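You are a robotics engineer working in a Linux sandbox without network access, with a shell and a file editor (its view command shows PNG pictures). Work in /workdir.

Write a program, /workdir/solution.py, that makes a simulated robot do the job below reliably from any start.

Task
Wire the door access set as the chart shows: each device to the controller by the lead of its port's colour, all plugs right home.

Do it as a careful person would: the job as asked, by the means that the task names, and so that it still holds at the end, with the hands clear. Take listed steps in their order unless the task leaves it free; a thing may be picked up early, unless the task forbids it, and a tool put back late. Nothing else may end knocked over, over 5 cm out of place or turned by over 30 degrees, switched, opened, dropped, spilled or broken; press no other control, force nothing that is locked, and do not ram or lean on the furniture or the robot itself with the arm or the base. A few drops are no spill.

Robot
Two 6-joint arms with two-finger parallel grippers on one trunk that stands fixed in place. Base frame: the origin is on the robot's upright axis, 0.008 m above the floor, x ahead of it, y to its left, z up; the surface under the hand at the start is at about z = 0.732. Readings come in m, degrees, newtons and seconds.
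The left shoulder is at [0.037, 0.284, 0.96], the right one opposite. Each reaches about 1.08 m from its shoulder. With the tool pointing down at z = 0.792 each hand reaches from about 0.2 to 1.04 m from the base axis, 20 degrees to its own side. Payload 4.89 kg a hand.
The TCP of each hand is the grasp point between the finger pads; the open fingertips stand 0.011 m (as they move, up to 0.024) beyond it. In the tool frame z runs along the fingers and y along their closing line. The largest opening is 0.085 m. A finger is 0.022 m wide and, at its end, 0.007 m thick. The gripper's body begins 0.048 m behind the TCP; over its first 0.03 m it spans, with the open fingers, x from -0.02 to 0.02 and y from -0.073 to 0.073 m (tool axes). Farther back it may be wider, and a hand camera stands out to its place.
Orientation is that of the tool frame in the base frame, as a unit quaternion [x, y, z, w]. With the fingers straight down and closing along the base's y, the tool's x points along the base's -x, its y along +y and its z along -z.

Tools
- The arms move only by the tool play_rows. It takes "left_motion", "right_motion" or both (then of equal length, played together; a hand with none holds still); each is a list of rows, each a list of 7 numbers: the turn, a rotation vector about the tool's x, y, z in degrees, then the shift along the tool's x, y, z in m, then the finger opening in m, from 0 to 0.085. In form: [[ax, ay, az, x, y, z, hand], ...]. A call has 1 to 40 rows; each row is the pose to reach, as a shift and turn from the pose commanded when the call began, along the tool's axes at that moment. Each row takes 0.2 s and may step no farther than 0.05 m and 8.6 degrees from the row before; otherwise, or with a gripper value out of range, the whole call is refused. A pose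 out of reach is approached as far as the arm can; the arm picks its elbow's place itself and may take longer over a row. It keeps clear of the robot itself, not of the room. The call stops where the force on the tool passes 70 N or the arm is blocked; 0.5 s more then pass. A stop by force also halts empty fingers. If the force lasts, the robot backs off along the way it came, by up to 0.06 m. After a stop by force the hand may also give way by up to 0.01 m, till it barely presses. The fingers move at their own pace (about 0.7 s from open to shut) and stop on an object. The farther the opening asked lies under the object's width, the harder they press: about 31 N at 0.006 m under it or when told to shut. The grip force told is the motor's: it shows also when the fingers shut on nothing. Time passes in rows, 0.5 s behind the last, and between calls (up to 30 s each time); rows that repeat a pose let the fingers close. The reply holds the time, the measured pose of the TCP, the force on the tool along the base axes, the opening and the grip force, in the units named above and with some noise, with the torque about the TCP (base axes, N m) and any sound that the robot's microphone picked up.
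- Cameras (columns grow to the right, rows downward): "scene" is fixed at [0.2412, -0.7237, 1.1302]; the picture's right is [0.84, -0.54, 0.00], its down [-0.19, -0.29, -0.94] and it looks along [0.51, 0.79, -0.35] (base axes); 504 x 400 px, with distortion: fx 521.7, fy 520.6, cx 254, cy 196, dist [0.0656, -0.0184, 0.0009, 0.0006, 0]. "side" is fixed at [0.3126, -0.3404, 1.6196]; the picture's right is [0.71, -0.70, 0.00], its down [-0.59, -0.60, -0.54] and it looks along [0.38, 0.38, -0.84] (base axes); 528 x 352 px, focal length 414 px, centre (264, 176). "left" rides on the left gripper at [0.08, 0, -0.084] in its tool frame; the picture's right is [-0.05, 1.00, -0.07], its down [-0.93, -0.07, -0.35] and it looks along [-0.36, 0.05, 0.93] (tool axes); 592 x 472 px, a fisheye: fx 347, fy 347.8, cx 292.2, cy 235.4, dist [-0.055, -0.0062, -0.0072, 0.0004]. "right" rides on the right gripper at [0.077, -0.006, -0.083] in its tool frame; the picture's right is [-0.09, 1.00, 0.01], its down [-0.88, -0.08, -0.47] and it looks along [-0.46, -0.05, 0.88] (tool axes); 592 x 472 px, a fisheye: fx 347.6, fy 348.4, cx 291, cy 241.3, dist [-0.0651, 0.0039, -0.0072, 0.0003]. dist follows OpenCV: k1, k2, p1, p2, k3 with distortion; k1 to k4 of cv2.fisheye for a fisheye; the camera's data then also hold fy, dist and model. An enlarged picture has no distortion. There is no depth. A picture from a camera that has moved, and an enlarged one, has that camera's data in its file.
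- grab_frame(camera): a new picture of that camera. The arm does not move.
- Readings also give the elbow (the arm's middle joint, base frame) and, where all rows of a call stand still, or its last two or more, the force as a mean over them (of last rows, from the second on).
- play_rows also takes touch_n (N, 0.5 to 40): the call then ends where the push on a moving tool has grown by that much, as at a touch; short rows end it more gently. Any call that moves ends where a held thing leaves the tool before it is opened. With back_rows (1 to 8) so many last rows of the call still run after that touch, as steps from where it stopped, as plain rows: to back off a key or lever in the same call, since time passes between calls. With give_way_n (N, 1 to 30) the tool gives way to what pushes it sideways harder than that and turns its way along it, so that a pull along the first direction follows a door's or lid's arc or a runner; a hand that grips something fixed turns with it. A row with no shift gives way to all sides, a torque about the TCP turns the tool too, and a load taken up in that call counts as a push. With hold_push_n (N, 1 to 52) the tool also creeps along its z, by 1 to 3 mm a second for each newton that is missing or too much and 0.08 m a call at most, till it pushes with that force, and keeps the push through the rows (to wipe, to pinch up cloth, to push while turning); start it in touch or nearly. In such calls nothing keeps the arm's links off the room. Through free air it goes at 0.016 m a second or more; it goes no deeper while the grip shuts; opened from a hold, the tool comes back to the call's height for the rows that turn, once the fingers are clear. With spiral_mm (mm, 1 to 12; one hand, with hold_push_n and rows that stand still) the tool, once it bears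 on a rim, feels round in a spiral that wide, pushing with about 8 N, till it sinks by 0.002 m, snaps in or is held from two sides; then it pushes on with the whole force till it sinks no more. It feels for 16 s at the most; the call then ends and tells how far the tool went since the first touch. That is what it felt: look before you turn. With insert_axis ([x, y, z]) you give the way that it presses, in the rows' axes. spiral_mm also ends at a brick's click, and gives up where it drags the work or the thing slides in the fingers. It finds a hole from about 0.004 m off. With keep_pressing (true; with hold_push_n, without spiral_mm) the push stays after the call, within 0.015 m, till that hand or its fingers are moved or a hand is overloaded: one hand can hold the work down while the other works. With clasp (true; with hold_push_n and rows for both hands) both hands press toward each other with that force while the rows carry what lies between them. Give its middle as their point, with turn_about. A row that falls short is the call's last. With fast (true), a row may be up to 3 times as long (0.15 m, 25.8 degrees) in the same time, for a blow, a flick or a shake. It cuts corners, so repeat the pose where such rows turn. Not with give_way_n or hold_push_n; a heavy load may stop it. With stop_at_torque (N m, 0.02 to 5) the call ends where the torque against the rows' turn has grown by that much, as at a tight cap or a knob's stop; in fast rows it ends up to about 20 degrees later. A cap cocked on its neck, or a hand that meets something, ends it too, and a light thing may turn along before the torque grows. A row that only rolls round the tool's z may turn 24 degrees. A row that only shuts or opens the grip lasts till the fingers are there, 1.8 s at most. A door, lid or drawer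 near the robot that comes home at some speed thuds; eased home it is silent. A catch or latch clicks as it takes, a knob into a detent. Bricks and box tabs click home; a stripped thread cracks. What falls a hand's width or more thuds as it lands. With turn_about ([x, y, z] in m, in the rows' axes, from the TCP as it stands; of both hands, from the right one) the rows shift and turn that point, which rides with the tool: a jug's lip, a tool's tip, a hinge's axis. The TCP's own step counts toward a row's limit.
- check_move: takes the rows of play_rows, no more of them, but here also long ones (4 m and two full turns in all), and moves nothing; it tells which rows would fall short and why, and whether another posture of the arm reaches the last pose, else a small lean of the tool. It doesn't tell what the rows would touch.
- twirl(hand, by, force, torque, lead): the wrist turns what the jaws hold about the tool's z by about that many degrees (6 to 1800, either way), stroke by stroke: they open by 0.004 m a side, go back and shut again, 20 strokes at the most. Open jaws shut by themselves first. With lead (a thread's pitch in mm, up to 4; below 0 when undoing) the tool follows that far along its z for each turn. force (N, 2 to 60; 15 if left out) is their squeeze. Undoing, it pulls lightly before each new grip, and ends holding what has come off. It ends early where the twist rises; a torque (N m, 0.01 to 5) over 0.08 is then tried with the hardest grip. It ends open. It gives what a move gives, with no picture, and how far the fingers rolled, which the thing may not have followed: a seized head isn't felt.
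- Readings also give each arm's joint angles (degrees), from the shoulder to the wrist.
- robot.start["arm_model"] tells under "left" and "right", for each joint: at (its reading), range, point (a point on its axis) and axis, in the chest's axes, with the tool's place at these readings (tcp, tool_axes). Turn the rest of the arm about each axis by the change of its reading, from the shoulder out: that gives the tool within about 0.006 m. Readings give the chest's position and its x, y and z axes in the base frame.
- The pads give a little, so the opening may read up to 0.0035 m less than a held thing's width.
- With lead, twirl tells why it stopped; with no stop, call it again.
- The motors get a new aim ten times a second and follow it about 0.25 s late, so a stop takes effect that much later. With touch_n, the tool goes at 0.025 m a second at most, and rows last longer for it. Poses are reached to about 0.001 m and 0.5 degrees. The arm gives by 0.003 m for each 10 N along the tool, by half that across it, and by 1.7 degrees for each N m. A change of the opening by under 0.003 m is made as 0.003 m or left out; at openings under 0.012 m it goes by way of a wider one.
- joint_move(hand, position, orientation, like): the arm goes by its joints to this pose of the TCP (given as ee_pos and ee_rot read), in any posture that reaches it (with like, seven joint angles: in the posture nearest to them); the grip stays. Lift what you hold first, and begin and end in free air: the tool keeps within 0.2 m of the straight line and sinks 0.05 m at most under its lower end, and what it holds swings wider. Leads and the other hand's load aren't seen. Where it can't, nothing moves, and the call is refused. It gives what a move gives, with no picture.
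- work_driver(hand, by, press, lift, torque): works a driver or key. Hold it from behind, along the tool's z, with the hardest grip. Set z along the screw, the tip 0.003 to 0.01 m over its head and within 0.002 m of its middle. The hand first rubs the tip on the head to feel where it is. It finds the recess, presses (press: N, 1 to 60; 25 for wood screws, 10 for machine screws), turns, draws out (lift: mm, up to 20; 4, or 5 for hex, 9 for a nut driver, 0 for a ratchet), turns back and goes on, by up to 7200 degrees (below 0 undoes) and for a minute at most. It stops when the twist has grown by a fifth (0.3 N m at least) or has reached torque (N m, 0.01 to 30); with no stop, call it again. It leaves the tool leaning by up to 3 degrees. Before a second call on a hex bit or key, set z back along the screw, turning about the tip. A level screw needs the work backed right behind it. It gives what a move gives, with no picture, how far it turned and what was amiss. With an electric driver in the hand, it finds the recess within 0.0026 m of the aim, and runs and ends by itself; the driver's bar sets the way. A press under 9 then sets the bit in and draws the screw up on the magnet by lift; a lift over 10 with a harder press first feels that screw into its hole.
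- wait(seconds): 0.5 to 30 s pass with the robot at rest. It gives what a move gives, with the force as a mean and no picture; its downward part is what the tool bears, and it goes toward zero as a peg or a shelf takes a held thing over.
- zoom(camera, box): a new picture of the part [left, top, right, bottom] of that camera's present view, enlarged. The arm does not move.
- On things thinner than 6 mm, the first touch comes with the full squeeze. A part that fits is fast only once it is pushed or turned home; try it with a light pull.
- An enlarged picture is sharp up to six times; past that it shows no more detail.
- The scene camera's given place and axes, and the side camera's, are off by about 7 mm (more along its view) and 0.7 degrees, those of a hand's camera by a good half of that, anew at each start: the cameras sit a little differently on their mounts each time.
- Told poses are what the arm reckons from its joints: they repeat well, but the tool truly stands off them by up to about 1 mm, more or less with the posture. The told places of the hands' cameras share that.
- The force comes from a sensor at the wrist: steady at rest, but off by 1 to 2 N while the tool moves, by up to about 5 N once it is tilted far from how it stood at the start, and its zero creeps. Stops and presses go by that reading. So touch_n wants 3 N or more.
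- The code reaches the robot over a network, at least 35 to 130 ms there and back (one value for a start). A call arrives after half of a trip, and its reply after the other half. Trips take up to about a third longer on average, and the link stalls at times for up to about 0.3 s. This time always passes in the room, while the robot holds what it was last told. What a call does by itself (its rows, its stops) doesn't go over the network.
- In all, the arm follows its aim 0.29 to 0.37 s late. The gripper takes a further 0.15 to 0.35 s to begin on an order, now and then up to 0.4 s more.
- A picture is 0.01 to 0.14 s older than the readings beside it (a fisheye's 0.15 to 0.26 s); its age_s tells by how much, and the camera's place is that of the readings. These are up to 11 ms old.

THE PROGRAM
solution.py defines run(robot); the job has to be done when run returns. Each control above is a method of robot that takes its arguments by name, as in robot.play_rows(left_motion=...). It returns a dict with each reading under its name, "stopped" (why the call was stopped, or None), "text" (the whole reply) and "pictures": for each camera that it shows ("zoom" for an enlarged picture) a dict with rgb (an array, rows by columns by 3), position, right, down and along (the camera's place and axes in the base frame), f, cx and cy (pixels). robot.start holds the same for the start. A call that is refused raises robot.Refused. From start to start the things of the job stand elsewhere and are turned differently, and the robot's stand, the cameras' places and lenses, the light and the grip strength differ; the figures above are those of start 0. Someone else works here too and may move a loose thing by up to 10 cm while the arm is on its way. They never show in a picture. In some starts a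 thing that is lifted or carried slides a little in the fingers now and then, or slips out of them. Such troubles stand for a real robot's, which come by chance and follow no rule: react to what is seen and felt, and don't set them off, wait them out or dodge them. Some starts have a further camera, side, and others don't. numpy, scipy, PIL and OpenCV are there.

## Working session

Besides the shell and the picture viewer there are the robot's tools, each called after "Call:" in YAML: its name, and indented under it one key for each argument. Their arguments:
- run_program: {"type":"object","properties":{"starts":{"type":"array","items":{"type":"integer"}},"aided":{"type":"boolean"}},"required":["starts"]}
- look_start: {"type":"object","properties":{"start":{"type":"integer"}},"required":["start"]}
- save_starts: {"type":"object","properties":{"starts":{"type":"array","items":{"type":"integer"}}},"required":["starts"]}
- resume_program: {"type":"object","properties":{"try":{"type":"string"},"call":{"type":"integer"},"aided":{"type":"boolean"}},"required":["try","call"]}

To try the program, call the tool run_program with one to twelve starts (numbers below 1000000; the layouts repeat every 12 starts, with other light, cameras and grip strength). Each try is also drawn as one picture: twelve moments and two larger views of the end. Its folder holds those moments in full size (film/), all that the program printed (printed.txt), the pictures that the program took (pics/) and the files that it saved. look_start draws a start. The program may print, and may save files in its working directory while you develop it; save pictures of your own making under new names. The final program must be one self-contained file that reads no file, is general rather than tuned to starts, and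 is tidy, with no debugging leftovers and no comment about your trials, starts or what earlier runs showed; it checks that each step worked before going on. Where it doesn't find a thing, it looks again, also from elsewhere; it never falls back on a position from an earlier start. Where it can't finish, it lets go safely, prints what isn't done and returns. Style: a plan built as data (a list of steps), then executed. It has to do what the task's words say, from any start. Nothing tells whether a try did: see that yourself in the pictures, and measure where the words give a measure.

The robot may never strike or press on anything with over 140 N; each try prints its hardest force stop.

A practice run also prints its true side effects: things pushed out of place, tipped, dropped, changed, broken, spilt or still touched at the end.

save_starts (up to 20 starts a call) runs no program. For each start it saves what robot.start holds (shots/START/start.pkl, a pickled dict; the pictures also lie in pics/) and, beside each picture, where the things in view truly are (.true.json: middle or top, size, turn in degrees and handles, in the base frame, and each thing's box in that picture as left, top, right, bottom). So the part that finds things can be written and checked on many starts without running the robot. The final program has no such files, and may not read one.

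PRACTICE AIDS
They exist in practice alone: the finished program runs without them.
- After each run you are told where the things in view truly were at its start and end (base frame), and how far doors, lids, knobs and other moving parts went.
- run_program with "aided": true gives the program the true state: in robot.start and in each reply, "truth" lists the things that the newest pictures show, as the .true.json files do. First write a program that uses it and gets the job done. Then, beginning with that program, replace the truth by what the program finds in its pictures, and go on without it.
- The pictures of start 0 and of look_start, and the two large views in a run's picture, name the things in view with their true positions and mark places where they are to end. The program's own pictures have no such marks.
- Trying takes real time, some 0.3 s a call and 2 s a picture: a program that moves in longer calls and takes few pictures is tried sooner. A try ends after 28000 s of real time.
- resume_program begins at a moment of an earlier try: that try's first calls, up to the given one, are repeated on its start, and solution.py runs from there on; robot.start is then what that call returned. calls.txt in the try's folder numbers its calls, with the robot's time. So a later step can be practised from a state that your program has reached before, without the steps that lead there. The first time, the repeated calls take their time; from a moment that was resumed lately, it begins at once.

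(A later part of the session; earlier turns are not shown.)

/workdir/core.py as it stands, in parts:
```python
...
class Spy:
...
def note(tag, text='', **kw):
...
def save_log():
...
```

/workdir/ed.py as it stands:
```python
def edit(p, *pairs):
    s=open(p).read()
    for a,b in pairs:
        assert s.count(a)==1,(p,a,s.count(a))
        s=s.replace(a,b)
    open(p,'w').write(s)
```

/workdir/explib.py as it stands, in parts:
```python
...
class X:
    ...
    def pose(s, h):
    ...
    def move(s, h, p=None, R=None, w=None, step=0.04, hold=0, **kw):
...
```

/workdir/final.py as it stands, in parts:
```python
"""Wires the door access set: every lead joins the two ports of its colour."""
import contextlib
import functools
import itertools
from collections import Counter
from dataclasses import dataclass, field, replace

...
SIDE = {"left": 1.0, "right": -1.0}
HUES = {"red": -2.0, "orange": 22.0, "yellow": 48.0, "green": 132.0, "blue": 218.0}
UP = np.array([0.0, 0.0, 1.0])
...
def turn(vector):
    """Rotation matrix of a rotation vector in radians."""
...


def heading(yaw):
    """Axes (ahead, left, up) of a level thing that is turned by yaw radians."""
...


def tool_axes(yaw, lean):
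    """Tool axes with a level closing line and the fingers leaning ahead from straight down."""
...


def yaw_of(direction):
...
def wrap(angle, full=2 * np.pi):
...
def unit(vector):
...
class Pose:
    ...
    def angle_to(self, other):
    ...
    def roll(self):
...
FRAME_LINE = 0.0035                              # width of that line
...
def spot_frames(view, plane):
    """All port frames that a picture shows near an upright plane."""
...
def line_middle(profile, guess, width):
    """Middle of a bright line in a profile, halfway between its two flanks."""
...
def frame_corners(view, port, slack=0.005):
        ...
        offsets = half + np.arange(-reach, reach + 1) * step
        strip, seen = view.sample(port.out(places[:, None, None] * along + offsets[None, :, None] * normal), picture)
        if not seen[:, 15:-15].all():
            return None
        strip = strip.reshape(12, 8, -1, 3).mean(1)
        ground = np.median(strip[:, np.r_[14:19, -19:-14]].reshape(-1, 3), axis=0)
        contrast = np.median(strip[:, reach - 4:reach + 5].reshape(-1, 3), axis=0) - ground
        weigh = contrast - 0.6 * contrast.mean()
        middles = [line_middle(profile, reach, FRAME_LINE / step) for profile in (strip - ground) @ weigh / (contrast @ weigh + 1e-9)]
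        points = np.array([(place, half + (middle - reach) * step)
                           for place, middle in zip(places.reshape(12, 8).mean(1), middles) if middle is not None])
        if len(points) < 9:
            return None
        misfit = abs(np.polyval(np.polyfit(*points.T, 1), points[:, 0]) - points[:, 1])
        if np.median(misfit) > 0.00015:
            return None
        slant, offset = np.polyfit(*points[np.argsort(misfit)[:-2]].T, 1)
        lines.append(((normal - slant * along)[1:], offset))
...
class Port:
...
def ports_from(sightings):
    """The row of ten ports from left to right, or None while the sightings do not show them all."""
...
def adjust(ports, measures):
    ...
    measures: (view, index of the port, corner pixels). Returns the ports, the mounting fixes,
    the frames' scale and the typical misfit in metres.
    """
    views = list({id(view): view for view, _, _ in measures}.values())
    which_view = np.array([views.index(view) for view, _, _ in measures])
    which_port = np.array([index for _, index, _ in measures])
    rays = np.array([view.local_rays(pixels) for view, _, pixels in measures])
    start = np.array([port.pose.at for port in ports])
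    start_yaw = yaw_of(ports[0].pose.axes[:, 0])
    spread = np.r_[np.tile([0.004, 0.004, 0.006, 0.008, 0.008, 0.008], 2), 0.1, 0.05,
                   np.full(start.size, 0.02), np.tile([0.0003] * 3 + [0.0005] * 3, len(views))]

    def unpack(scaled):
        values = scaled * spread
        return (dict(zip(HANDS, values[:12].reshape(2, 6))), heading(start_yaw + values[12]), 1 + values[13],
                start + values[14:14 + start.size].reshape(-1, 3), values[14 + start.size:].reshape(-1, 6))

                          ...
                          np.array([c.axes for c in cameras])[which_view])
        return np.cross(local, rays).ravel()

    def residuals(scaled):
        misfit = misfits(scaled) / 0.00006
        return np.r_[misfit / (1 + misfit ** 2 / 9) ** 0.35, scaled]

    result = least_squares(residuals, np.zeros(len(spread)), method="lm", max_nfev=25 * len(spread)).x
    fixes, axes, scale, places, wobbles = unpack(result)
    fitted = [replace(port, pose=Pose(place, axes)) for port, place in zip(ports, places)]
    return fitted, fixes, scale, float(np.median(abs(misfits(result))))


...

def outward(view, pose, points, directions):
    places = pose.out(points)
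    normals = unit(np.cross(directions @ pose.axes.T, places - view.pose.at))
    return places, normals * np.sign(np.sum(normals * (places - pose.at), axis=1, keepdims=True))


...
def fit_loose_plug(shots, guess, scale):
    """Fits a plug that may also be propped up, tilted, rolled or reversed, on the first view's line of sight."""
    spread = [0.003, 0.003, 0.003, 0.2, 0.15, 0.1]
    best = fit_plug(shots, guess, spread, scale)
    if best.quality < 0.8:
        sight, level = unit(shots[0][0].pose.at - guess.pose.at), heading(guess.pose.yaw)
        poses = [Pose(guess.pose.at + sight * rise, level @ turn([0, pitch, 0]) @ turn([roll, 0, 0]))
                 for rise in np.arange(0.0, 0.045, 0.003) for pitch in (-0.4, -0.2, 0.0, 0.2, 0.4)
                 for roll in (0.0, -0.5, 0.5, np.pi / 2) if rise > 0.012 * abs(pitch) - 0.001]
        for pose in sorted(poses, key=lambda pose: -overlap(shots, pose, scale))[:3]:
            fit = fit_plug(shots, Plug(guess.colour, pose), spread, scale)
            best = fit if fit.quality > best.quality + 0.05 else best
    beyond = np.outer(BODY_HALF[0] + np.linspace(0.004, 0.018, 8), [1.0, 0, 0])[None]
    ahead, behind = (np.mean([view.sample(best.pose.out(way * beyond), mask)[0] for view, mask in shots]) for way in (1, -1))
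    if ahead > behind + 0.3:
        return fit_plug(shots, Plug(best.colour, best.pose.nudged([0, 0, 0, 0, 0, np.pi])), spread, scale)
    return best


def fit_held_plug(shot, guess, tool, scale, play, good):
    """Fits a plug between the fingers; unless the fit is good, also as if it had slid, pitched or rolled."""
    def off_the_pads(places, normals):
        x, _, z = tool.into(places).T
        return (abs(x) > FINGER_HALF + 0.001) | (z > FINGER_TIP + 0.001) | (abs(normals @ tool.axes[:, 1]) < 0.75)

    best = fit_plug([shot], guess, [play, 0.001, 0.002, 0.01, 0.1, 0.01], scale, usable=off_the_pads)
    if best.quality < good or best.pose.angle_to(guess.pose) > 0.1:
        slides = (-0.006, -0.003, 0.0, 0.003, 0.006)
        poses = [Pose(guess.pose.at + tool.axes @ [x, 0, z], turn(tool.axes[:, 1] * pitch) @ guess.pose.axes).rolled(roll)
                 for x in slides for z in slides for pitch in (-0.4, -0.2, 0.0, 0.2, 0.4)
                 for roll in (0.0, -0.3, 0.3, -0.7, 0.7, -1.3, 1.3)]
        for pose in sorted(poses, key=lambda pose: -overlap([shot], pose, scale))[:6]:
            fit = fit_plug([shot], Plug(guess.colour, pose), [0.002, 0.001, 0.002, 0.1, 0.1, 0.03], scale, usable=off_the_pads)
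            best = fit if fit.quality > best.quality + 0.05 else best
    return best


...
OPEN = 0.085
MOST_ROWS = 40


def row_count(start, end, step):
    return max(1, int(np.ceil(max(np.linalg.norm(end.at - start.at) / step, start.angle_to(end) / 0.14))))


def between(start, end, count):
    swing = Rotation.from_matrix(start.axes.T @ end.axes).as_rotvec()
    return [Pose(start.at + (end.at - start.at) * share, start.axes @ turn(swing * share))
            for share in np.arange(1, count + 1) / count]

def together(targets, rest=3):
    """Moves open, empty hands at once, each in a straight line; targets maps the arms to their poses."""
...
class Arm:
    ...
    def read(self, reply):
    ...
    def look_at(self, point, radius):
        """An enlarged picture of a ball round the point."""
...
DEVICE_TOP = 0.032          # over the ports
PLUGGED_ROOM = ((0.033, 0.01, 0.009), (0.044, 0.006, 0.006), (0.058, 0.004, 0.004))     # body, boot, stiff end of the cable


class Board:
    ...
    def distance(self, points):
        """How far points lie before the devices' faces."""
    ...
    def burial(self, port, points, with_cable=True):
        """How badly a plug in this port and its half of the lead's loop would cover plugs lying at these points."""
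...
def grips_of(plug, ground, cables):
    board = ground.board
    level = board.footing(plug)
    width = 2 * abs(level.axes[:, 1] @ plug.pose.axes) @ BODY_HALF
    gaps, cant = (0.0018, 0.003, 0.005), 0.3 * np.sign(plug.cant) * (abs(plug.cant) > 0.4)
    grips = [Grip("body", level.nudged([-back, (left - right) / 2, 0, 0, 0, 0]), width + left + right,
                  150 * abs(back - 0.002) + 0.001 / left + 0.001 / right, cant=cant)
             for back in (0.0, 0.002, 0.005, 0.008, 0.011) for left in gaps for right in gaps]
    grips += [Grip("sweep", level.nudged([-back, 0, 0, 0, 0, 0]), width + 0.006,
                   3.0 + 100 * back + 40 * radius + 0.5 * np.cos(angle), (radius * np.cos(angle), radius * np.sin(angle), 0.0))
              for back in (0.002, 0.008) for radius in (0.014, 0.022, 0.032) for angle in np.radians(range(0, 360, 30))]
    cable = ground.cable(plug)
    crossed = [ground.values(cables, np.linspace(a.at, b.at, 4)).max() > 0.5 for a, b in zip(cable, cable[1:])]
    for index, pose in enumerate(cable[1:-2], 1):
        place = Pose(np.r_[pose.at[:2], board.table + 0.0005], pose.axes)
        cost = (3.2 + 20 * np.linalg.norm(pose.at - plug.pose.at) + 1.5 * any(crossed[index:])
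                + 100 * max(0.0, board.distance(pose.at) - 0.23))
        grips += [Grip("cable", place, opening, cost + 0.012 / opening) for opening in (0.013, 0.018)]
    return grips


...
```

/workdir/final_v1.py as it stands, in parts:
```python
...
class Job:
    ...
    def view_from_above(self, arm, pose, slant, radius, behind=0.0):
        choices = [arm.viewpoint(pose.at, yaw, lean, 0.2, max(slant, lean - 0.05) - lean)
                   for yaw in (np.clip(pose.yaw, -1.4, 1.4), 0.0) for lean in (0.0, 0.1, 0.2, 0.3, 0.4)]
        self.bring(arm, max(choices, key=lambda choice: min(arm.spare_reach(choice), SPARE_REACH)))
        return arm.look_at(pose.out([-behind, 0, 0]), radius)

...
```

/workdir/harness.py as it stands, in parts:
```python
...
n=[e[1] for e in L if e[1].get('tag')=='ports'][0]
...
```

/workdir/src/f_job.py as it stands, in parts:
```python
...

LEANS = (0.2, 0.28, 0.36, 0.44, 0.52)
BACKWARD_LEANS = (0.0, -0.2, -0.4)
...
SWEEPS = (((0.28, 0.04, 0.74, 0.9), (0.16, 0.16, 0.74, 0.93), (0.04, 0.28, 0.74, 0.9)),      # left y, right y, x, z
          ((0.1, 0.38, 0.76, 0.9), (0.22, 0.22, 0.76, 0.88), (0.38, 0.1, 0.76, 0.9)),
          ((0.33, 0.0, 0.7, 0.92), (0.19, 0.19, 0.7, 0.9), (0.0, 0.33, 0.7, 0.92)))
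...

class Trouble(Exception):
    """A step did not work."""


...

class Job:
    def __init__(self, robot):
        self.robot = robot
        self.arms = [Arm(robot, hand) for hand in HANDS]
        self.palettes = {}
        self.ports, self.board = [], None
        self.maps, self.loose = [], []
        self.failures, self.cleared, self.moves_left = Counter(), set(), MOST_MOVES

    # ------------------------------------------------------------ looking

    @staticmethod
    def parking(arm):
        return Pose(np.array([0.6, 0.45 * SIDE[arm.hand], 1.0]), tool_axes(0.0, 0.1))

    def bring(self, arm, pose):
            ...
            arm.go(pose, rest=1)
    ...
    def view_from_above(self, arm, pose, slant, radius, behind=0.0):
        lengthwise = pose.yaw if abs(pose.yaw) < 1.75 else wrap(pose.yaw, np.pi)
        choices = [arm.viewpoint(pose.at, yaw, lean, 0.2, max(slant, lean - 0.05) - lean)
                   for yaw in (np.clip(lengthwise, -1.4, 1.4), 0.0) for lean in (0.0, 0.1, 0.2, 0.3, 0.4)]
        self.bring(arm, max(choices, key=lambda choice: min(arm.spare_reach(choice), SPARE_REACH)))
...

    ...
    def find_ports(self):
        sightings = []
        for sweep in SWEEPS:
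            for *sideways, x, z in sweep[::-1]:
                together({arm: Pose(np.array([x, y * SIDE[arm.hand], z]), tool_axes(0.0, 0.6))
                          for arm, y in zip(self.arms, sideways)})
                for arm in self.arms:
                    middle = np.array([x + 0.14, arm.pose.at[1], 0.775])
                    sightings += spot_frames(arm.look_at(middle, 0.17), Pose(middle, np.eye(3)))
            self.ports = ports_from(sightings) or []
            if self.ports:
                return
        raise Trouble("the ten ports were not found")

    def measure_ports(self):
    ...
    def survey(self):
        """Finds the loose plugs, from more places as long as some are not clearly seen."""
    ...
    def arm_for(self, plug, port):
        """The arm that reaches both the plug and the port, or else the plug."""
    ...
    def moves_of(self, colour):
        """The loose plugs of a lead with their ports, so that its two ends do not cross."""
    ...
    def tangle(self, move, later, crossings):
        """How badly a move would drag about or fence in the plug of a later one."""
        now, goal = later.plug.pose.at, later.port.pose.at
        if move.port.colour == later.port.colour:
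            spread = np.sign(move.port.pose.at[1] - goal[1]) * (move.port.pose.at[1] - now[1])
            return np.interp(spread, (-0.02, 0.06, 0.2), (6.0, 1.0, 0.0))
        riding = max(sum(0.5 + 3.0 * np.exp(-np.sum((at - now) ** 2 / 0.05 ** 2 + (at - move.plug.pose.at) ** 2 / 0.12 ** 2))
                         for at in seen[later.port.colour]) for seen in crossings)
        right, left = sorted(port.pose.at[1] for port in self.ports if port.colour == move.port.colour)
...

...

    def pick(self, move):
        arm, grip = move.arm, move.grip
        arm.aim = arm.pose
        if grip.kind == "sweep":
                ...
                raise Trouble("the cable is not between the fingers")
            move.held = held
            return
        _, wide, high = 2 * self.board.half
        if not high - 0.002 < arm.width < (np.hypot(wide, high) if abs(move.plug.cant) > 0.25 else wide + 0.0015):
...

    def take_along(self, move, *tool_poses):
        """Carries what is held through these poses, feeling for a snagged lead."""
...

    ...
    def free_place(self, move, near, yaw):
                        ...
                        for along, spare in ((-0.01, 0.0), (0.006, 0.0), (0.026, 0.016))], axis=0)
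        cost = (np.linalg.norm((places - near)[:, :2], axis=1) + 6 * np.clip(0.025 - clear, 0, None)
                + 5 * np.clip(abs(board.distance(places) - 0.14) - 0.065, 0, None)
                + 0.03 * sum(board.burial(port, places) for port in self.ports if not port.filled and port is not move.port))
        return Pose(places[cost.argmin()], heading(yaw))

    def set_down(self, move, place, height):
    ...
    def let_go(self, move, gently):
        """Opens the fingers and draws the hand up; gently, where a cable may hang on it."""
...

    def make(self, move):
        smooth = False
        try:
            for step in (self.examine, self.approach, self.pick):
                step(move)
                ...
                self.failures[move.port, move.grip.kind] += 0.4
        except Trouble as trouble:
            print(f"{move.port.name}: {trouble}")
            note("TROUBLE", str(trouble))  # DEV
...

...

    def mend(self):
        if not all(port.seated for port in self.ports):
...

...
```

View /workdir/v/a.png

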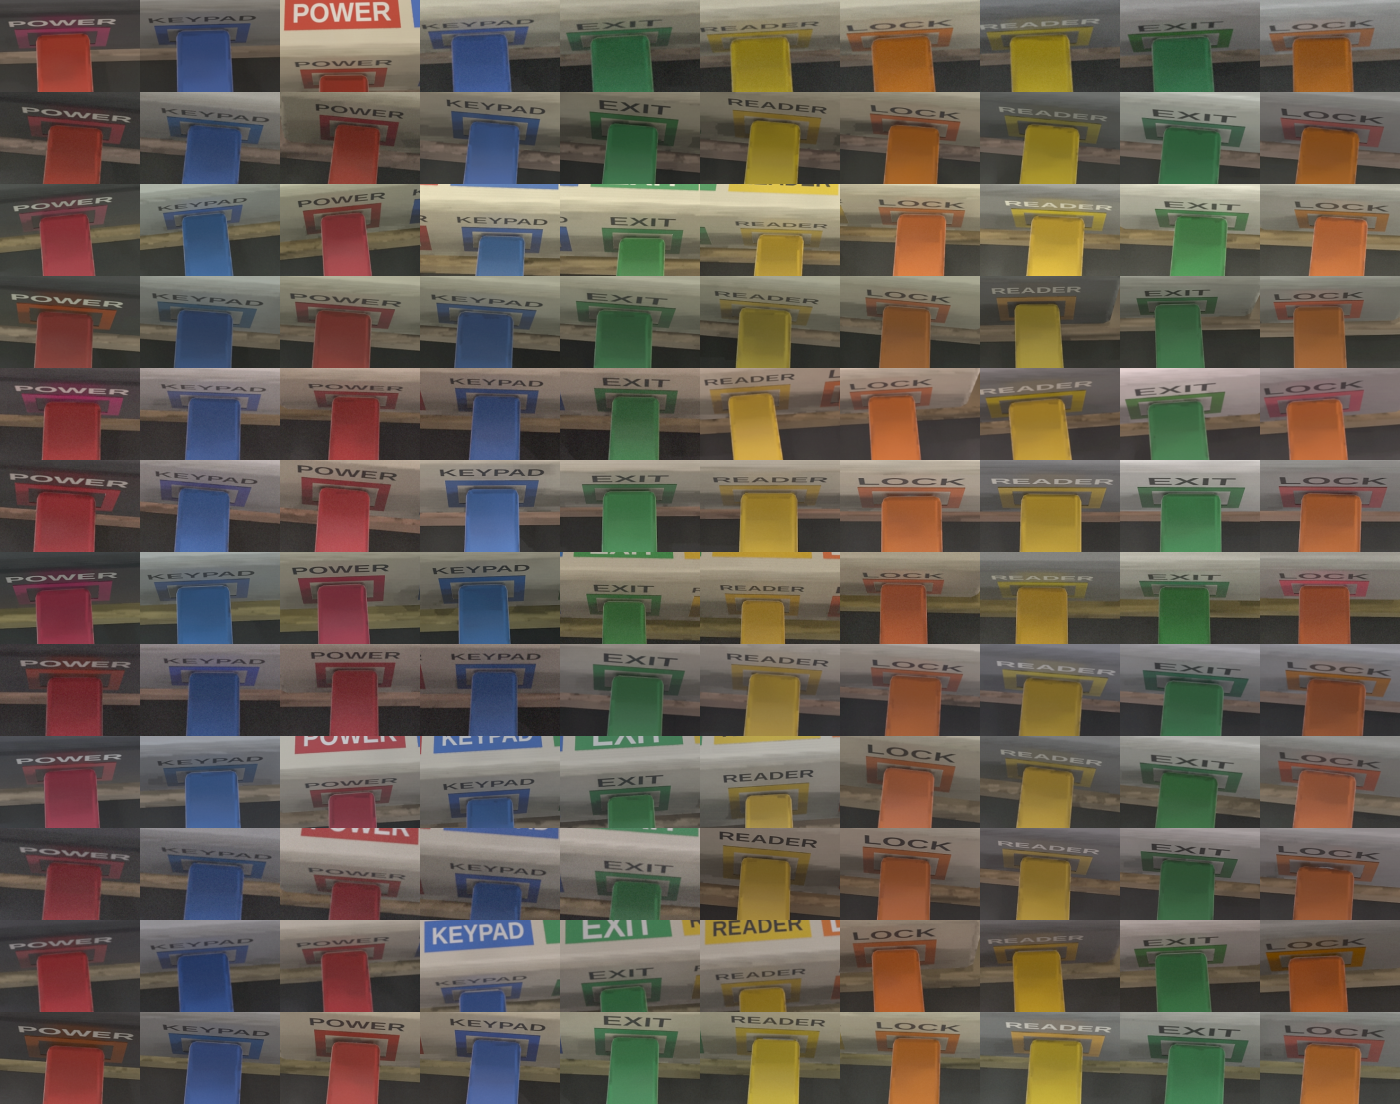

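```bash
cd /workdir && python - <<'EOF'
from ed import edit
edit('src/a_base.py',
('''"""Wires the door access set: every lead joins the two ports of its colour."""''',
'''"""Wires the door access set: every lead joins the two ports of its colour.

The hand cameras find and measure the ports and the loose plugs. Each plug is picked up, measured
again in the fingers and pushed in until it snaps home; at the end every port is looked at once more.
Lengths are in metres, angles in radians and forces in newtons.
"""'''),
('''HUES = {"red": -2.0, "orange": 22.0, "yellow": 48.0, "green": 132.0, "blue": 218.0}''',
 '''HUES = {"red": -2.0, "orange": 22.0, "yellow": 48.0, "green": 132.0, "blue": 218.0}     # degrees'''))
edit('src/b_ports.py',
('''    fixes, axes, scale, places, wobbles = unpack(result)''','''    fixes, axes, scale, places, _ = unpack(result)'''),
('''    start_yaw = yaw_of(ports[0].pose.axes[:, 0])''','''    start_yaw = ports[0].pose.yaw'''))
edit('src/c_plugs.py',
('''def outward(view, pose, points, directions):
''','''def outward(view, pose, points, directions):
    """Outline points in the room, and the outline's outward normals across the lines of sight."""
'''))
edit('src/d_arm.py',
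('''def row_count(start, end, step):
    return max(1, int(np.ceil(max(np.linalg.norm(end.at - start.at) / step, start.angle_to(end) / 0.14))))


def between(start, end, count):
    swing = Rotation.from_matrix(start.axes.T @ end.axes).as_rotvec()
    return [Pose(start.at + (end.at - start.at) * share, start.axes @ turn(swing * share))
''','''def swing(start, end):
    """The turn from one tool pose to another, the way round that does not wind up the wrist."""
    short = Rotation.from_matrix(start.axes.T @ end.axes).as_rotvec()
    first, last = (wrap(yaw_of(pose.axes[:, 1]) - np.pi / 2) for pose in (start, end))
    return short - 2 * np.pi * unit(short) * (abs(last - first) > np.pi and np.linalg.norm(short) > 0.5)


def row_count(start, end, step):
    rows = max(np.linalg.norm(end.at - start.at) / step, np.linalg.norm(swing(start, end)) / MOST_TURN)
    return max(1, int(np.ceil(rows)))


def between(start, end, count):
    whole_turn = swing(start, end)
    return [Pose(start.at + (end.at - start.at) * share, start.axes @ turn(whole_turn * share))
'''),
('''MOST_ROWS = 40
''','''MOST_ROWS = 40
MOST_TURN = 0.14            # in one row
'''))
s=open('src/f_job.py').read()
a=s.index('LEANS = ('); b=s.index('class Trouble')
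s=s[:a]+'''LEANS = (0.2, 0.28, 0.36, 0.44, 0.52)       # of the fingers, for plugging in
BACKWARD_LEANS = (0.0, -0.2, -0.4)          # for moving a plug that cannot be gripped otherwise
SPARE_REACH = 0.015         # kept short of the stretched arm
WORST_GRIP = 12.0           # cost from which a grip is not tried
HOVER = 0.045               # height of the last look at a plug before it is gripped
LIFT = 0.055                # height at which a plug is carried
STAND_OFF = 0.021           # gap between a plug's body and its port before it is pushed in
ARM_GIVE = 0.00015          # how much more the arm gives per newton along the tool than across it
MOST_PUSH = 55.0
MOST_MOVES = 30

# Rounds of places from which to search for the ports: left y, right y (both outwards), x, z.
SEARCHES = (((0.04, 0.28, 0.74, 0.9), (0.16, 0.16, 0.74, 0.93), (0.28, 0.04, 0.74, 0.9)),
            ((0.38, 0.1, 0.76, 0.9), (0.22, 0.22, 0.76, 0.88), (0.1, 0.38, 0.76, 0.9)),
            ((0.0, 0.33, 0.7, 0.92), (0.19, 0.19, 0.7, 0.9), (0.33, 0.0, 0.7, 0.92)))
# Views for measuring the ports: place in the row for the left and the right hand, yaw, lean, distance, roll.
PORT_VIEWS = ((0.5, 6, 0.0, 0.45, 0.2, 0.0), (0, 4, 0.0, 0.45, 0.2, 0.0),
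              (0.5, 8.5, 0.5, 0.6, 0.2, 0.0), (1.5, 7.5, 0.0, 0.5, 0.22, 0.4),
              (1, 8, 0.0, 0.2, 0.24, 0.0), (1.5, 7.5, 0.0, 0.5, 0.22, -0.4),
              (1, 8, -0.5, 0.6, 0.22, 0.0), (1.5, 7.5, 0.0, 0.8, 0.27, 0.0),
              (5, 9, 0.0, 0.45, 0.2, 0.0), (3, 8.5, 0.0, 0.45, 0.2, 0.0))
# Places from which to look for loose plugs: distance before the board, left y, right y (both outwards), height.
LOOKOUTS = ((0.17, 0.19, 0.19, 0.33), (0.27, 0.3, 0.05, 0.3), (0.27, 0.05, 0.3, 0.3),
            (0.2, 0.42, 0.42, 0.36), (0.1, 0.16, 0.16, 0.28))


'''+s[b:]
a=s.index('    def mend(self):')
s=s[:a].rstrip('\n')+'''
        if self.undone():
            raise Trouble("not every plug is home")

    def withdraw(self):
        """Opens both hands and takes them well clear of the set."""
        if together({arm: self.parking(arm) for arm in self.arms}):
            raise Trouble("a hand was stopped on its way")

    def undone(self):
        return [port.name for port in self.ports if not port.seated] if self.ports else ["all ports"]


@dataclass
class Step:
    name: str
    actions: tuple           # each raises Trouble if it did not work
    tries: int
    always: bool = False     # also after a step that failed


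PLAN = [Step("locate the ports", (Job.find_ports, Job.measure_ports), tries=4),
        Step("wire the set", (Job.wire, Job.check_all), tries=3),
        Step("clear the hands", (Job.withdraw,), tries=2, always=True)]


def carry_out(step, job):
    for _ in range(step.tries):
        try:
            for action in step.actions:
                action(job)
            return True
        except (Trouble, job.robot.Refused) as trouble:
            print(f"{step.name}: {trouble}")
    return False


def run(robot):
    robot = Spy(robot)  # DEV
    job, on_track = Job(robot), True
    for step in PLAN:
        if on_track or step.always:
            on_track = carry_out(step, job)
    save_log()  # DEV
    print("Not done: " + ", ".join(job.undone()) if job.undone() else "All ten plugs are home.")
'''
open('src/f_job.py','w').write(s)
edit('src/f_job.py',
('''class Job:
''','''class Job:
    """What is known of the set so far, and all that the arms do to it."""

'''),
('''        self.ports, self.board = [], None
''','''        self.searches, self.sightings = itertools.cycle(SEARCHES), []
        self.ports, self.board = [], None
'''),
('''        sightings = []
        for sweep in SWEEPS:
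            for *sideways, x, z in sweep[::-1]:
                together({arm: Pose(np.array([x, y * SIDE[arm.hand], z]), tool_axes(0.0, 0.6))
                          for arm, y in zip(self.arms, sideways)})
                for arm in self.arms:
                    middle = np.array([x + 0.14, arm.pose.at[1], 0.775])
                    sightings += spot_frames(arm.look_at(middle, 0.17), Pose(middle, np.eye(3)))
            self.ports = ports_from(sightings) or []
            if self.ports:
                return
        raise Trouble("the ten ports were not found")
''','''        """Searches the table's far side for the ports, each time from other places."""
        for *sideways, x, z in next(self.searches):
            together({arm: Pose(np.array([x, y * SIDE[arm.hand], z]), tool_axes(0.0, 0.6))
                      for arm, y in zip(self.arms, sideways)})
            for arm in self.arms:
                middle = np.array([x + 0.14, arm.pose.at[1], 0.775])
                self.sightings += spot_frames(arm.look_at(middle, 0.17), Pose(middle, np.eye(3)))
        self.ports = ports_from(self.sightings)
        if not self.ports:
            raise Trouble("the ten ports were not found")
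'''),
('''        lengthwise = pose.yaw if abs(pose.yaw) < 1.75 else wrap(pose.yaw, np.pi)
''',''),
('np.clip(lengthwise, -1.4, 1.4)','np.clip(pose.yaw, -1.4, 1.4)'),
('''    def make(self, move):
        smooth = False
''','''    def make(self, move):
        """Makes one move; if a part of it fails, the plug is laid down for another try."""
        smooth = False
'''),
('''        except Trouble as trouble:
            print(f"{move.port.name}: {trouble}")''','''        except (Trouble, self.robot.Refused) as trouble:
            print(f"{move.port.name}: {trouble}")'''),
('''        except Trouble as trouble:
            print(f"{port.name}: {trouble}")''','''        except (Trouble, self.robot.Refused) as trouble:
            print(f"{port.name}: {trouble}")'''),
('''    def pick(self, move):
''','''    def pick(self, move):
        """Feels down to the plug, shuts the fingers and tells from their opening what they hold."""
'''),
('''            move.held = held
            return
''','''            move.held = held
            return
'''))
EOF
sh build.sh; python - <<'EOF'
import ast,re,collections
s=open('/workdir/final.py').read(); t=ast.parse(s)
c=collections.Counter(re.findall(r'[A-Za-z_]\w*',s))
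names={n.name for n in ast.walk(t) if isinstance(n,(ast.FunctionDef,ast.ClassDef))}|{n.id for n in ast.walk(t) if isinstance(n,ast.Name)}|{n.attr for n in ast.walk(t) if isinstance(n,ast.Attribute) and isinstance(n.ctx,ast.Store)}|{(a.asname or a.name) for n in ast.walk(t) if isinstance(n,(ast.Import,ast.ImportFrom)) for a in n.names}
import builtins
print('once:',[n for n in names if c[n]==1 and not hasattr(builtins,n)])
for f in ast.walk(t):
    if isinstance(f,ast.FunctionDef):
        st={n.id for n in ast.walk(f) if isinstance(n,ast.Name) and isinstance(n.ctx,ast.Store)}|{a.arg for a in f.args.args}; ld={n.id for n in ast.walk(f) if isinstance(n,ast.Name) and isinstance(n.ctx,ast.Load)}
        if st-ld-{'_'}: print(f.name,st-ld)
print(len(s.splitlines()),[(i+1,len(l)) for i,l in enumerate(s.splitlines()) if len(l)>124], re.findall(r'note\(|Spy|mm\(|DEV',s))
EOF
cat > b3.py <<'EOF'
def body(job):
    def pick_move(colour):
        job.survey(); m=max(job.moves_of(colour),key=lambda m:m.plug.pose.at[1]); m.arm=job.arm_for(m.plug,m.port); note('TEST',colour); return m
    m=pick_move('blue')
    for s in (job.examine,job.approach,job.pick,job.lift): s(m)
    job.set_down(m,Pose(m.plug.pose.at+[-0.03,0.09,0],heading(2.8)),LIFT); job.let_go(m,False)
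    for _ in range(3):
        m=pick_move('blue'); job.make(m)
        if m.port.filled: break
    print(m.port.seated, m.arm.reply['left_joint angles'])
EOF
python harness.py 010_start121 b3.py
```

```text
once: ['__mul__']
take_along {'self'}
1655 [(268, 134), (602, 125), (621, 127), (980, 127), (1243, 125), (1281, 125), (1404, 125)] ['DEV', 'DEV']
(472, 592, 3)
```

Call:
resume_program:
  try: "010_start121"
  call: 40

```text
start 121: the program ran to its end; ended at 125 s after 44 calls; force stops 0; side effects: none; picture: runs/014_start121/film.png
truly, at the start (base frame, m): blue lead middle [0.614, 0.157, 0.751]; blue plug middle [0.73, 0.212, 0.755], turned -85.0 degrees; blue plug middle [0.717, 0.1, 0.755], turned -93.0 degrees; red lead middle [0.7, 0.118, 0.751]; red plug middle [0.817, 0.16, 0.755], turned -96.0 degrees; red plug middle [0.794, 0.085, 0.755], turned -72.0 degrees; yellow lead middle [0.711, -0.026, 0.752]; yellow plug middle [0.809, -0.024, 0.755], turned -124.0 degrees; yellow plug middle [0.806, -0.121, 0.755], turned -122.0 degrees; orange lead middle [0.639, -0.079, 0.751]; orange plug middle [0.734, -0.049, 0.755], turned -106.0 degrees; orange plug middle [0.758, -0.116, 0.755], turned -90.0 degrees; green lead middle [0.644, -0.281, 0.751]; green plug middle [0.721, -0.163, 0.755], turned -57.0 degrees; green plug middle [0.767, -0.366, 0.755], turned -105.0 degrees
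truly, at the end (base frame, m): blue lead middle [0.712, 0.157, 0.758]; blue plug middle [0.851, 0.123, 0.781], turned -86.0 degrees; blue plug middle [0.731, 0.084, 0.755], turned -106.0 degrees; red lead middle [0.7, 0.118, 0.751]; red plug middle [0.817, 0.16, 0.755], turned -96.0 degrees; red plug middle [0.795, 0.084, 0.755], turned -72.0 degrees; yellow lead middle [0.711, -0.026, 0.752]; yellow plug middle [0.809, -0.024, 0.755], turned -124.0 degrees; yellow plug middle [0.806, -0.121, 0.755], turned -122.0 degrees; orange lead middle [0.639, -0.079, 0.751]; orange plug middle [0.734, -0.049, 0.755], turned -106.0 degrees; orange plug middle [0.758, -0.116, 0.755], turned -90.0 degrees; green lead middle [0.644, -0.281, 0.751]; green plug middle [0.721, -0.163, 0.755], turned -57.0 degrees; green plug middle [0.767, -0.366, 0.755], turned -105.0 degrees
True [12.9, 48.9, 0.0, 67.1, 127.6, 93.5, 16.4]
```

```bash
cd /workdir && cut -c1-110 runs/014_start121/notes.txt | grep -E ' (examine|hold|push|TROUBLE|STOP|SOUND) '
```

```text
48 p3 examine q 1.00 z -0.6 ypr [4.7, -0.6, 1.2]
84 p8 examine q 0.97 z 0.5 ypr [79.8, -0.4, 3.9]
106 p10 hold q 0.87 by [0.5, -0.3, -0.7] [0.1, 0.2, -0.0]
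117 p10 push 12.1:-0 9.6:2 7.1:3 4.6:10 1.8:9 -0.5:14! -0.5:20 side [2. 4.] 
```

```bash
cd /workdir && python - <<'EOF'
from ed import edit
edit('src/b_ports.py',
('''        middles = [line_middle(profile, reach, FRAME_LINE / step) for profile in (strip - ground) @ weigh / (contrast @ weigh + 1e-9)]
''','''        profiles = (strip - ground) @ weigh / (contrast @ weigh + 1e-9)
        middles = [line_middle(profile, reach, FRAME_LINE / step) for profile in profiles]
'''))
edit('src/c_plugs.py',
('''for view, mask in shots]) for way in (1, -1))''','''for view, mask in shots])
                     for way in (1, -1))'''),
('''[0.002, 0.001, 0.002, 0.1, 0.1, 0.03], scale, usable=off_the_pads)''','''[0.002, 0.001, 0.002, 0.1, 0.1, 0.03], scale,
                           usable=off_the_pads)'''))
edit('src/e_site.py',
('''                   3.0 + 100 * back + 40 * radius + 0.5 * np.cos(angle), (radius''','''                   3.0 + 100 * back + 40 * radius + 0.5 * np.cos(angle),
                   (radius'''),
('''PLUGGED_ROOM = ((0.033, 0.01, 0.009), (0.044, 0.006, 0.006), (0.058, 0.004, 0.004))     # body, boot, stiff end of the cable
''','''# Length, half width and half height of the room before a port for its plug's body, boot and stiff cable end.
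PLUGGED_ROOM = ((0.033, 0.01, 0.009), (0.044, 0.006, 0.006), (0.058, 0.004, 0.004))
'''))
edit('src/f_job.py',
('''        riding = max(sum(0.5 + 3.0 * np.exp(-np.sum((at - now) ** 2 / 0.05 ** 2 + (at - move.plug.pose.at) ** 2 / 0.12 ** 2))
''','''        riding = max(sum(0.5 + 3.0 * np.exp(-np.sum(((at - now) / 0.05) ** 2 + ((at - taken) / 0.12) ** 2))
'''),
('''        now, goal = later.plug.pose.at, later.port.pose.at
''','''        taken, now, goal = move.plug.pose.at, later.plug.pose.at, later.port.pose.at
'''),
('''        cost = (np.linalg.norm((places - near)[:, :2], axis=1) + 6 * np.clip(0.025 - clear, 0, None)
                + 5 * np.clip(abs(board.distance(places) - 0.14) - 0.065, 0, None)
                + 0.03 * sum(board.burial(port, places) for port in self.ports if not port.filled and port is not move.port))
''','''        burial = sum(board.burial(port, places) for port in self.ports if not port.filled and port is not move.port)
        cost = (np.linalg.norm((places - near)[:, :2], axis=1) + 6 * np.clip(0.025 - clear, 0, None)
                + 5 * np.clip(abs(board.distance(places) - 0.14) - 0.065, 0, None) + 0.03 * burial)
'''),
('''    def take_along(self, move, *tool_poses):''','''    @staticmethod
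    def take_along(move, *tool_poses):'''),
('arm.pose.at[1], 0.775])','arm.pose.at[1], SEARCH_HEIGHT])'),
('''MOST_MOVES = 30
''','''MOST_MOVES = 30
SEARCH_HEIGHT = 0.775       # at which the cameras aim while searching, a little over the table
'''))
EOF
sh build.sh; cp final.py solution.py; python -c "import solution"; grep -nE 'open\(|pickle|start [0-9]|trial|earlier|import ' solution.py; grep -nE '^(class|def) ' solution.py | wc -l; sed -n '/def push(self/,$p' solution.py; md5sum solution.py
```

```text
7:import contextlib
8:import functools
9:import itertools
10:from collections import Counter
11:from dataclasses import dataclass, field, replace
13:import cv2
14:import numpy as np
15:from scipy import ndimage
16:from scipy.optimize import least_squares, linear_sum_assignment
17:from scipy.spatial import ConvexHull
18:from scipy.spatial.transform import Rotation
55
    def push(self, move):
        """Pushes along the port's axis in short steps until the plug snaps home, bears on the rim or sticks.

        Gives the gap that is then left between the plug's body and the device.
        """
        arm, port = move.arm, move.port
        home, axis = self.board.seat(port) * move.held.inverse(), port.pose.axes[:, 0]
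        fingers = home.axes[:, 2]
        yielding = ARM_GIVE * (fingers - axis * (fingers @ axis)) * (fingers @ axis)
        start, unloaded = arm.aim, arm.force
        travel = force = gap = 0.0
        while travel < 0.035:
            travel += 0.001 if port.seated else 0.0035 if force < 10 else 0.002
            stopped = arm.go(start.shifted(travel * axis + force * yielding), step=0.002)
            force, gap = (unloaded - arm.force) @ axis, (home.at - arm.pose.at) @ axis
            if port.seated:
                break
            if arm.heard("snap") and gap < 0.005:
                port.filled = port.seated = True
            limit = MOST_PUSH if gap < TIP_LENGTH[port.colour] * self.board.scale - 0.003 else 16.0
            if stopped or force > limit or gap < 0.001 - self.finger_room(move):
                break
        arm.go(Pose(arm.pose.at - 0.0005 * axis, arm.aim.axes), step=0.004)
        return gap

    def insert(self, move):
        """Pushes the plug in, feels for the hole if the tip bears on its rim, and looks again if that fails too."""
        arm, port = move.arm, move.port
        axis, tip = port.pose.axes[:, 0], TIP_LENGTH[port.colour] * self.board.scale
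        for attempt in range(3):
            entry = self.before_port(move, tip + 0.003) * move.held.inverse()
            arm.aim = arm.pose
            if not arm.go(self.before_port(move, STAND_OFF) * move.held.inverse(), entry, step=0.004, touch_n=10):
                arm.settle(entry)
            gap = self.push(move)
            in_mouth = tip - 0.004 < gap < tip - 0.0015
            if in_mouth or (attempt and gap > tip - 0.004):
                arm.go(arm.aim.shifted(-0.002 * axis), step=0.002)
                arm.play([arm.aim] * 5, hold_push_n=10, spiral_mm=2.5 if in_mouth else 4,
                         insert_axis=(arm.aim.axes.T @ axis).tolist())
                port.filled = port.seated = arm.heard("snap")
                arm.aim = arm.pose
                gap = self.push(move)
            if port.seated:
                return
            arm.go(arm.aim.shifted((gap - STAND_OFF) * axis), step=0.002)
            if gap < tip - 0.004:
                raise Trouble("the plug did not snap home")
            on_face = gap > tip - 0.0015
            move.held = move.held.nudged([on_face * (gap - tip + 0.0005), 0, 0, 0, 0, 0])
            self.take_along(move, self.showing_pose(move) * move.held.inverse())
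            self.check_hold(move, play=0.0003 if on_face else 0.002, good=0.82)
        raise Trouble("the tip did not find the hole")

    # ------------------------------------------------------------ the steps of the plan

    def remaining_steps(self, move):
        """What follows once the plug is held."""
        if move.grip.kind == "cable":
            return [self.draw_out]
        return [self.lift, self.carry, self.check_hold, self.insert] if move.to_port else [self.lift, self.lay_out]

    def make(self, move):
        """Makes one move; if a part of it fails, the plug is laid down for another try."""
        smooth = False
        try:
            for step in (self.examine, self.approach, self.pick):
                step(move)
            for step in self.remaining_steps(move):
                step(move)
            smooth = move.grip.kind == "body"
            if not move.to_port:
                self.failures[move.port, move.grip.kind] += 0.4
        except (Trouble, self.robot.Refused) as trouble:
            print(f"{move.port.name}: {trouble}")
            self.failures[move.port] += 1
            if move.grip is None:
                return
            snagged = isinstance(trouble, Snag)
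            for kind in ("body", "sweep") if snagged and move.grip.kind != "cable" else (move.grip.kind,):
                self.failures[move.port, kind] += 2.0 if snagged else 1.0 if move.held is None else 0.3
            if move.held is not None:
                self.put_away(move, snagged)
        self.let_go(move, gently=not smooth)

    def wire(self):
        """Plugs in all loose plugs, one after the other."""
        while self.moves_left and not all(port.filled for port in self.ports):
            self.moves_left -= 1
            self.survey()
            if not self.loose:
                print("No loose plug is in sight.")
                return
            self.make(self.choose())

    def press_home(self, port, plug):
        """Grips a plug that sticks part way in its port and pushes it home."""
        arm = self.arm_for(plug, port)
        lean = min(LEANS, key=lambda lean: self.strain(arm, lean, [plug.pose]))
        place = Pose(plug.pose.at, port.pose.axes).nudged([-0.002, 0, -self.board.half[2], 0, 0, 0])
        move = Move(plug, port, arm=arm, grip=Grip("body", place, 0.024, 0.0, lean=lean))
        try:
            self.bring(arm, backed(move.grip.tool, 0.06))
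            arm.go(backed(move.grip.tool, 0.04), width=move.grip.opening, rest=3)
            self.pick(move)
            self.push(move)
        except (Trouble, self.robot.Refused) as trouble:
            print(f"{port.name}: {trouble}")
        self.let_go(move, gently=True)

    def check_all(self):
        """Looks at every port and presses home the plugs that are not."""
        for port in self.ports:
            plug = self.inspect(port)
            if port.filled and not port.seated:
                self.press_home(port, plug)
                self.inspect(port)
        if self.undone():
            raise Trouble("not every plug is home")

    def withdraw(self):
        """Opens both hands and takes them well clear of the set."""
        if together({arm: self.parking(arm) for arm in self.arms}):
            raise Trouble("a hand was stopped on its way")

    def undone(self):
        return [port.name for port in self.ports if not port.seated] if self.ports else ["all ports"]


@dataclass
class Step:
    name: str
    actions: tuple           # each raises Trouble if it did not work
    tries: int
    always: bool = False     # also after a step that failed


PLAN = [Step("locate the ports", (Job.find_ports, Job.measure_ports), tries=4),
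        Step("wire the set", (Job.wire, Job.check_all), tries=3),
        Step("clear the hands", (Job.withdraw,), tries=2, always=True)]


def carry_out(step, job):
    for _ in range(step.tries):
        try:
            for action in step.actions:
                action(job)
            return True
        except (Trouble, job.robot.Refused) as trouble:
            print(f"{step.name}: {trouble}")
    return False


def run(robot):
    job, on_track = Job(robot), True
    for step in PLAN:
        if on_track or step.always:
            on_track = carry_out(step, job)
    print("Not done: " + ", ".join(job.undone()) if job.undone() else "All ten plugs are home.")
275e8a2cb8a6b4dabbdd3871d5ab081d  solution.py
```

```bash
cd /workdir && md5sum solution.py final.py && wc solution.py && ls && grep -n "DEV" solution.py | head
```

```text
275e8a2cb8a6b4dabbdd3871d5ab081d  solution.py
275e8a2cb8a6b4dabbdd3871d5ab081d  final.py
 1662  9861 84714 solution.py
b1.py
b2.py
b3.py
build.sh
core.py
data
dbg.py
ds.py
e1.py
e2.py
e3.py
e4.py
ed.py
explib.py
final.py
final_v1.py
final_v2.py
harness.py
k0.py
ld.py
lg.py
mont.py
mv.py
pics
pv.py
runs
shots
solution.py
src
start0
sv.py
t1.py
t10.py
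t11.py
t12.py
t13.py
t14.py
t15.py
t2.py
t3.py
t4.py
t5.py
t6.py
t7.py
t8.py
t9.py
v
782:DEVICE_TOP = 0.032          # over the ports
813:        hit = self.covers(points, 0.004) & (points[:, 2] < self.pose.at[2] + DEVICE_TOP)
```

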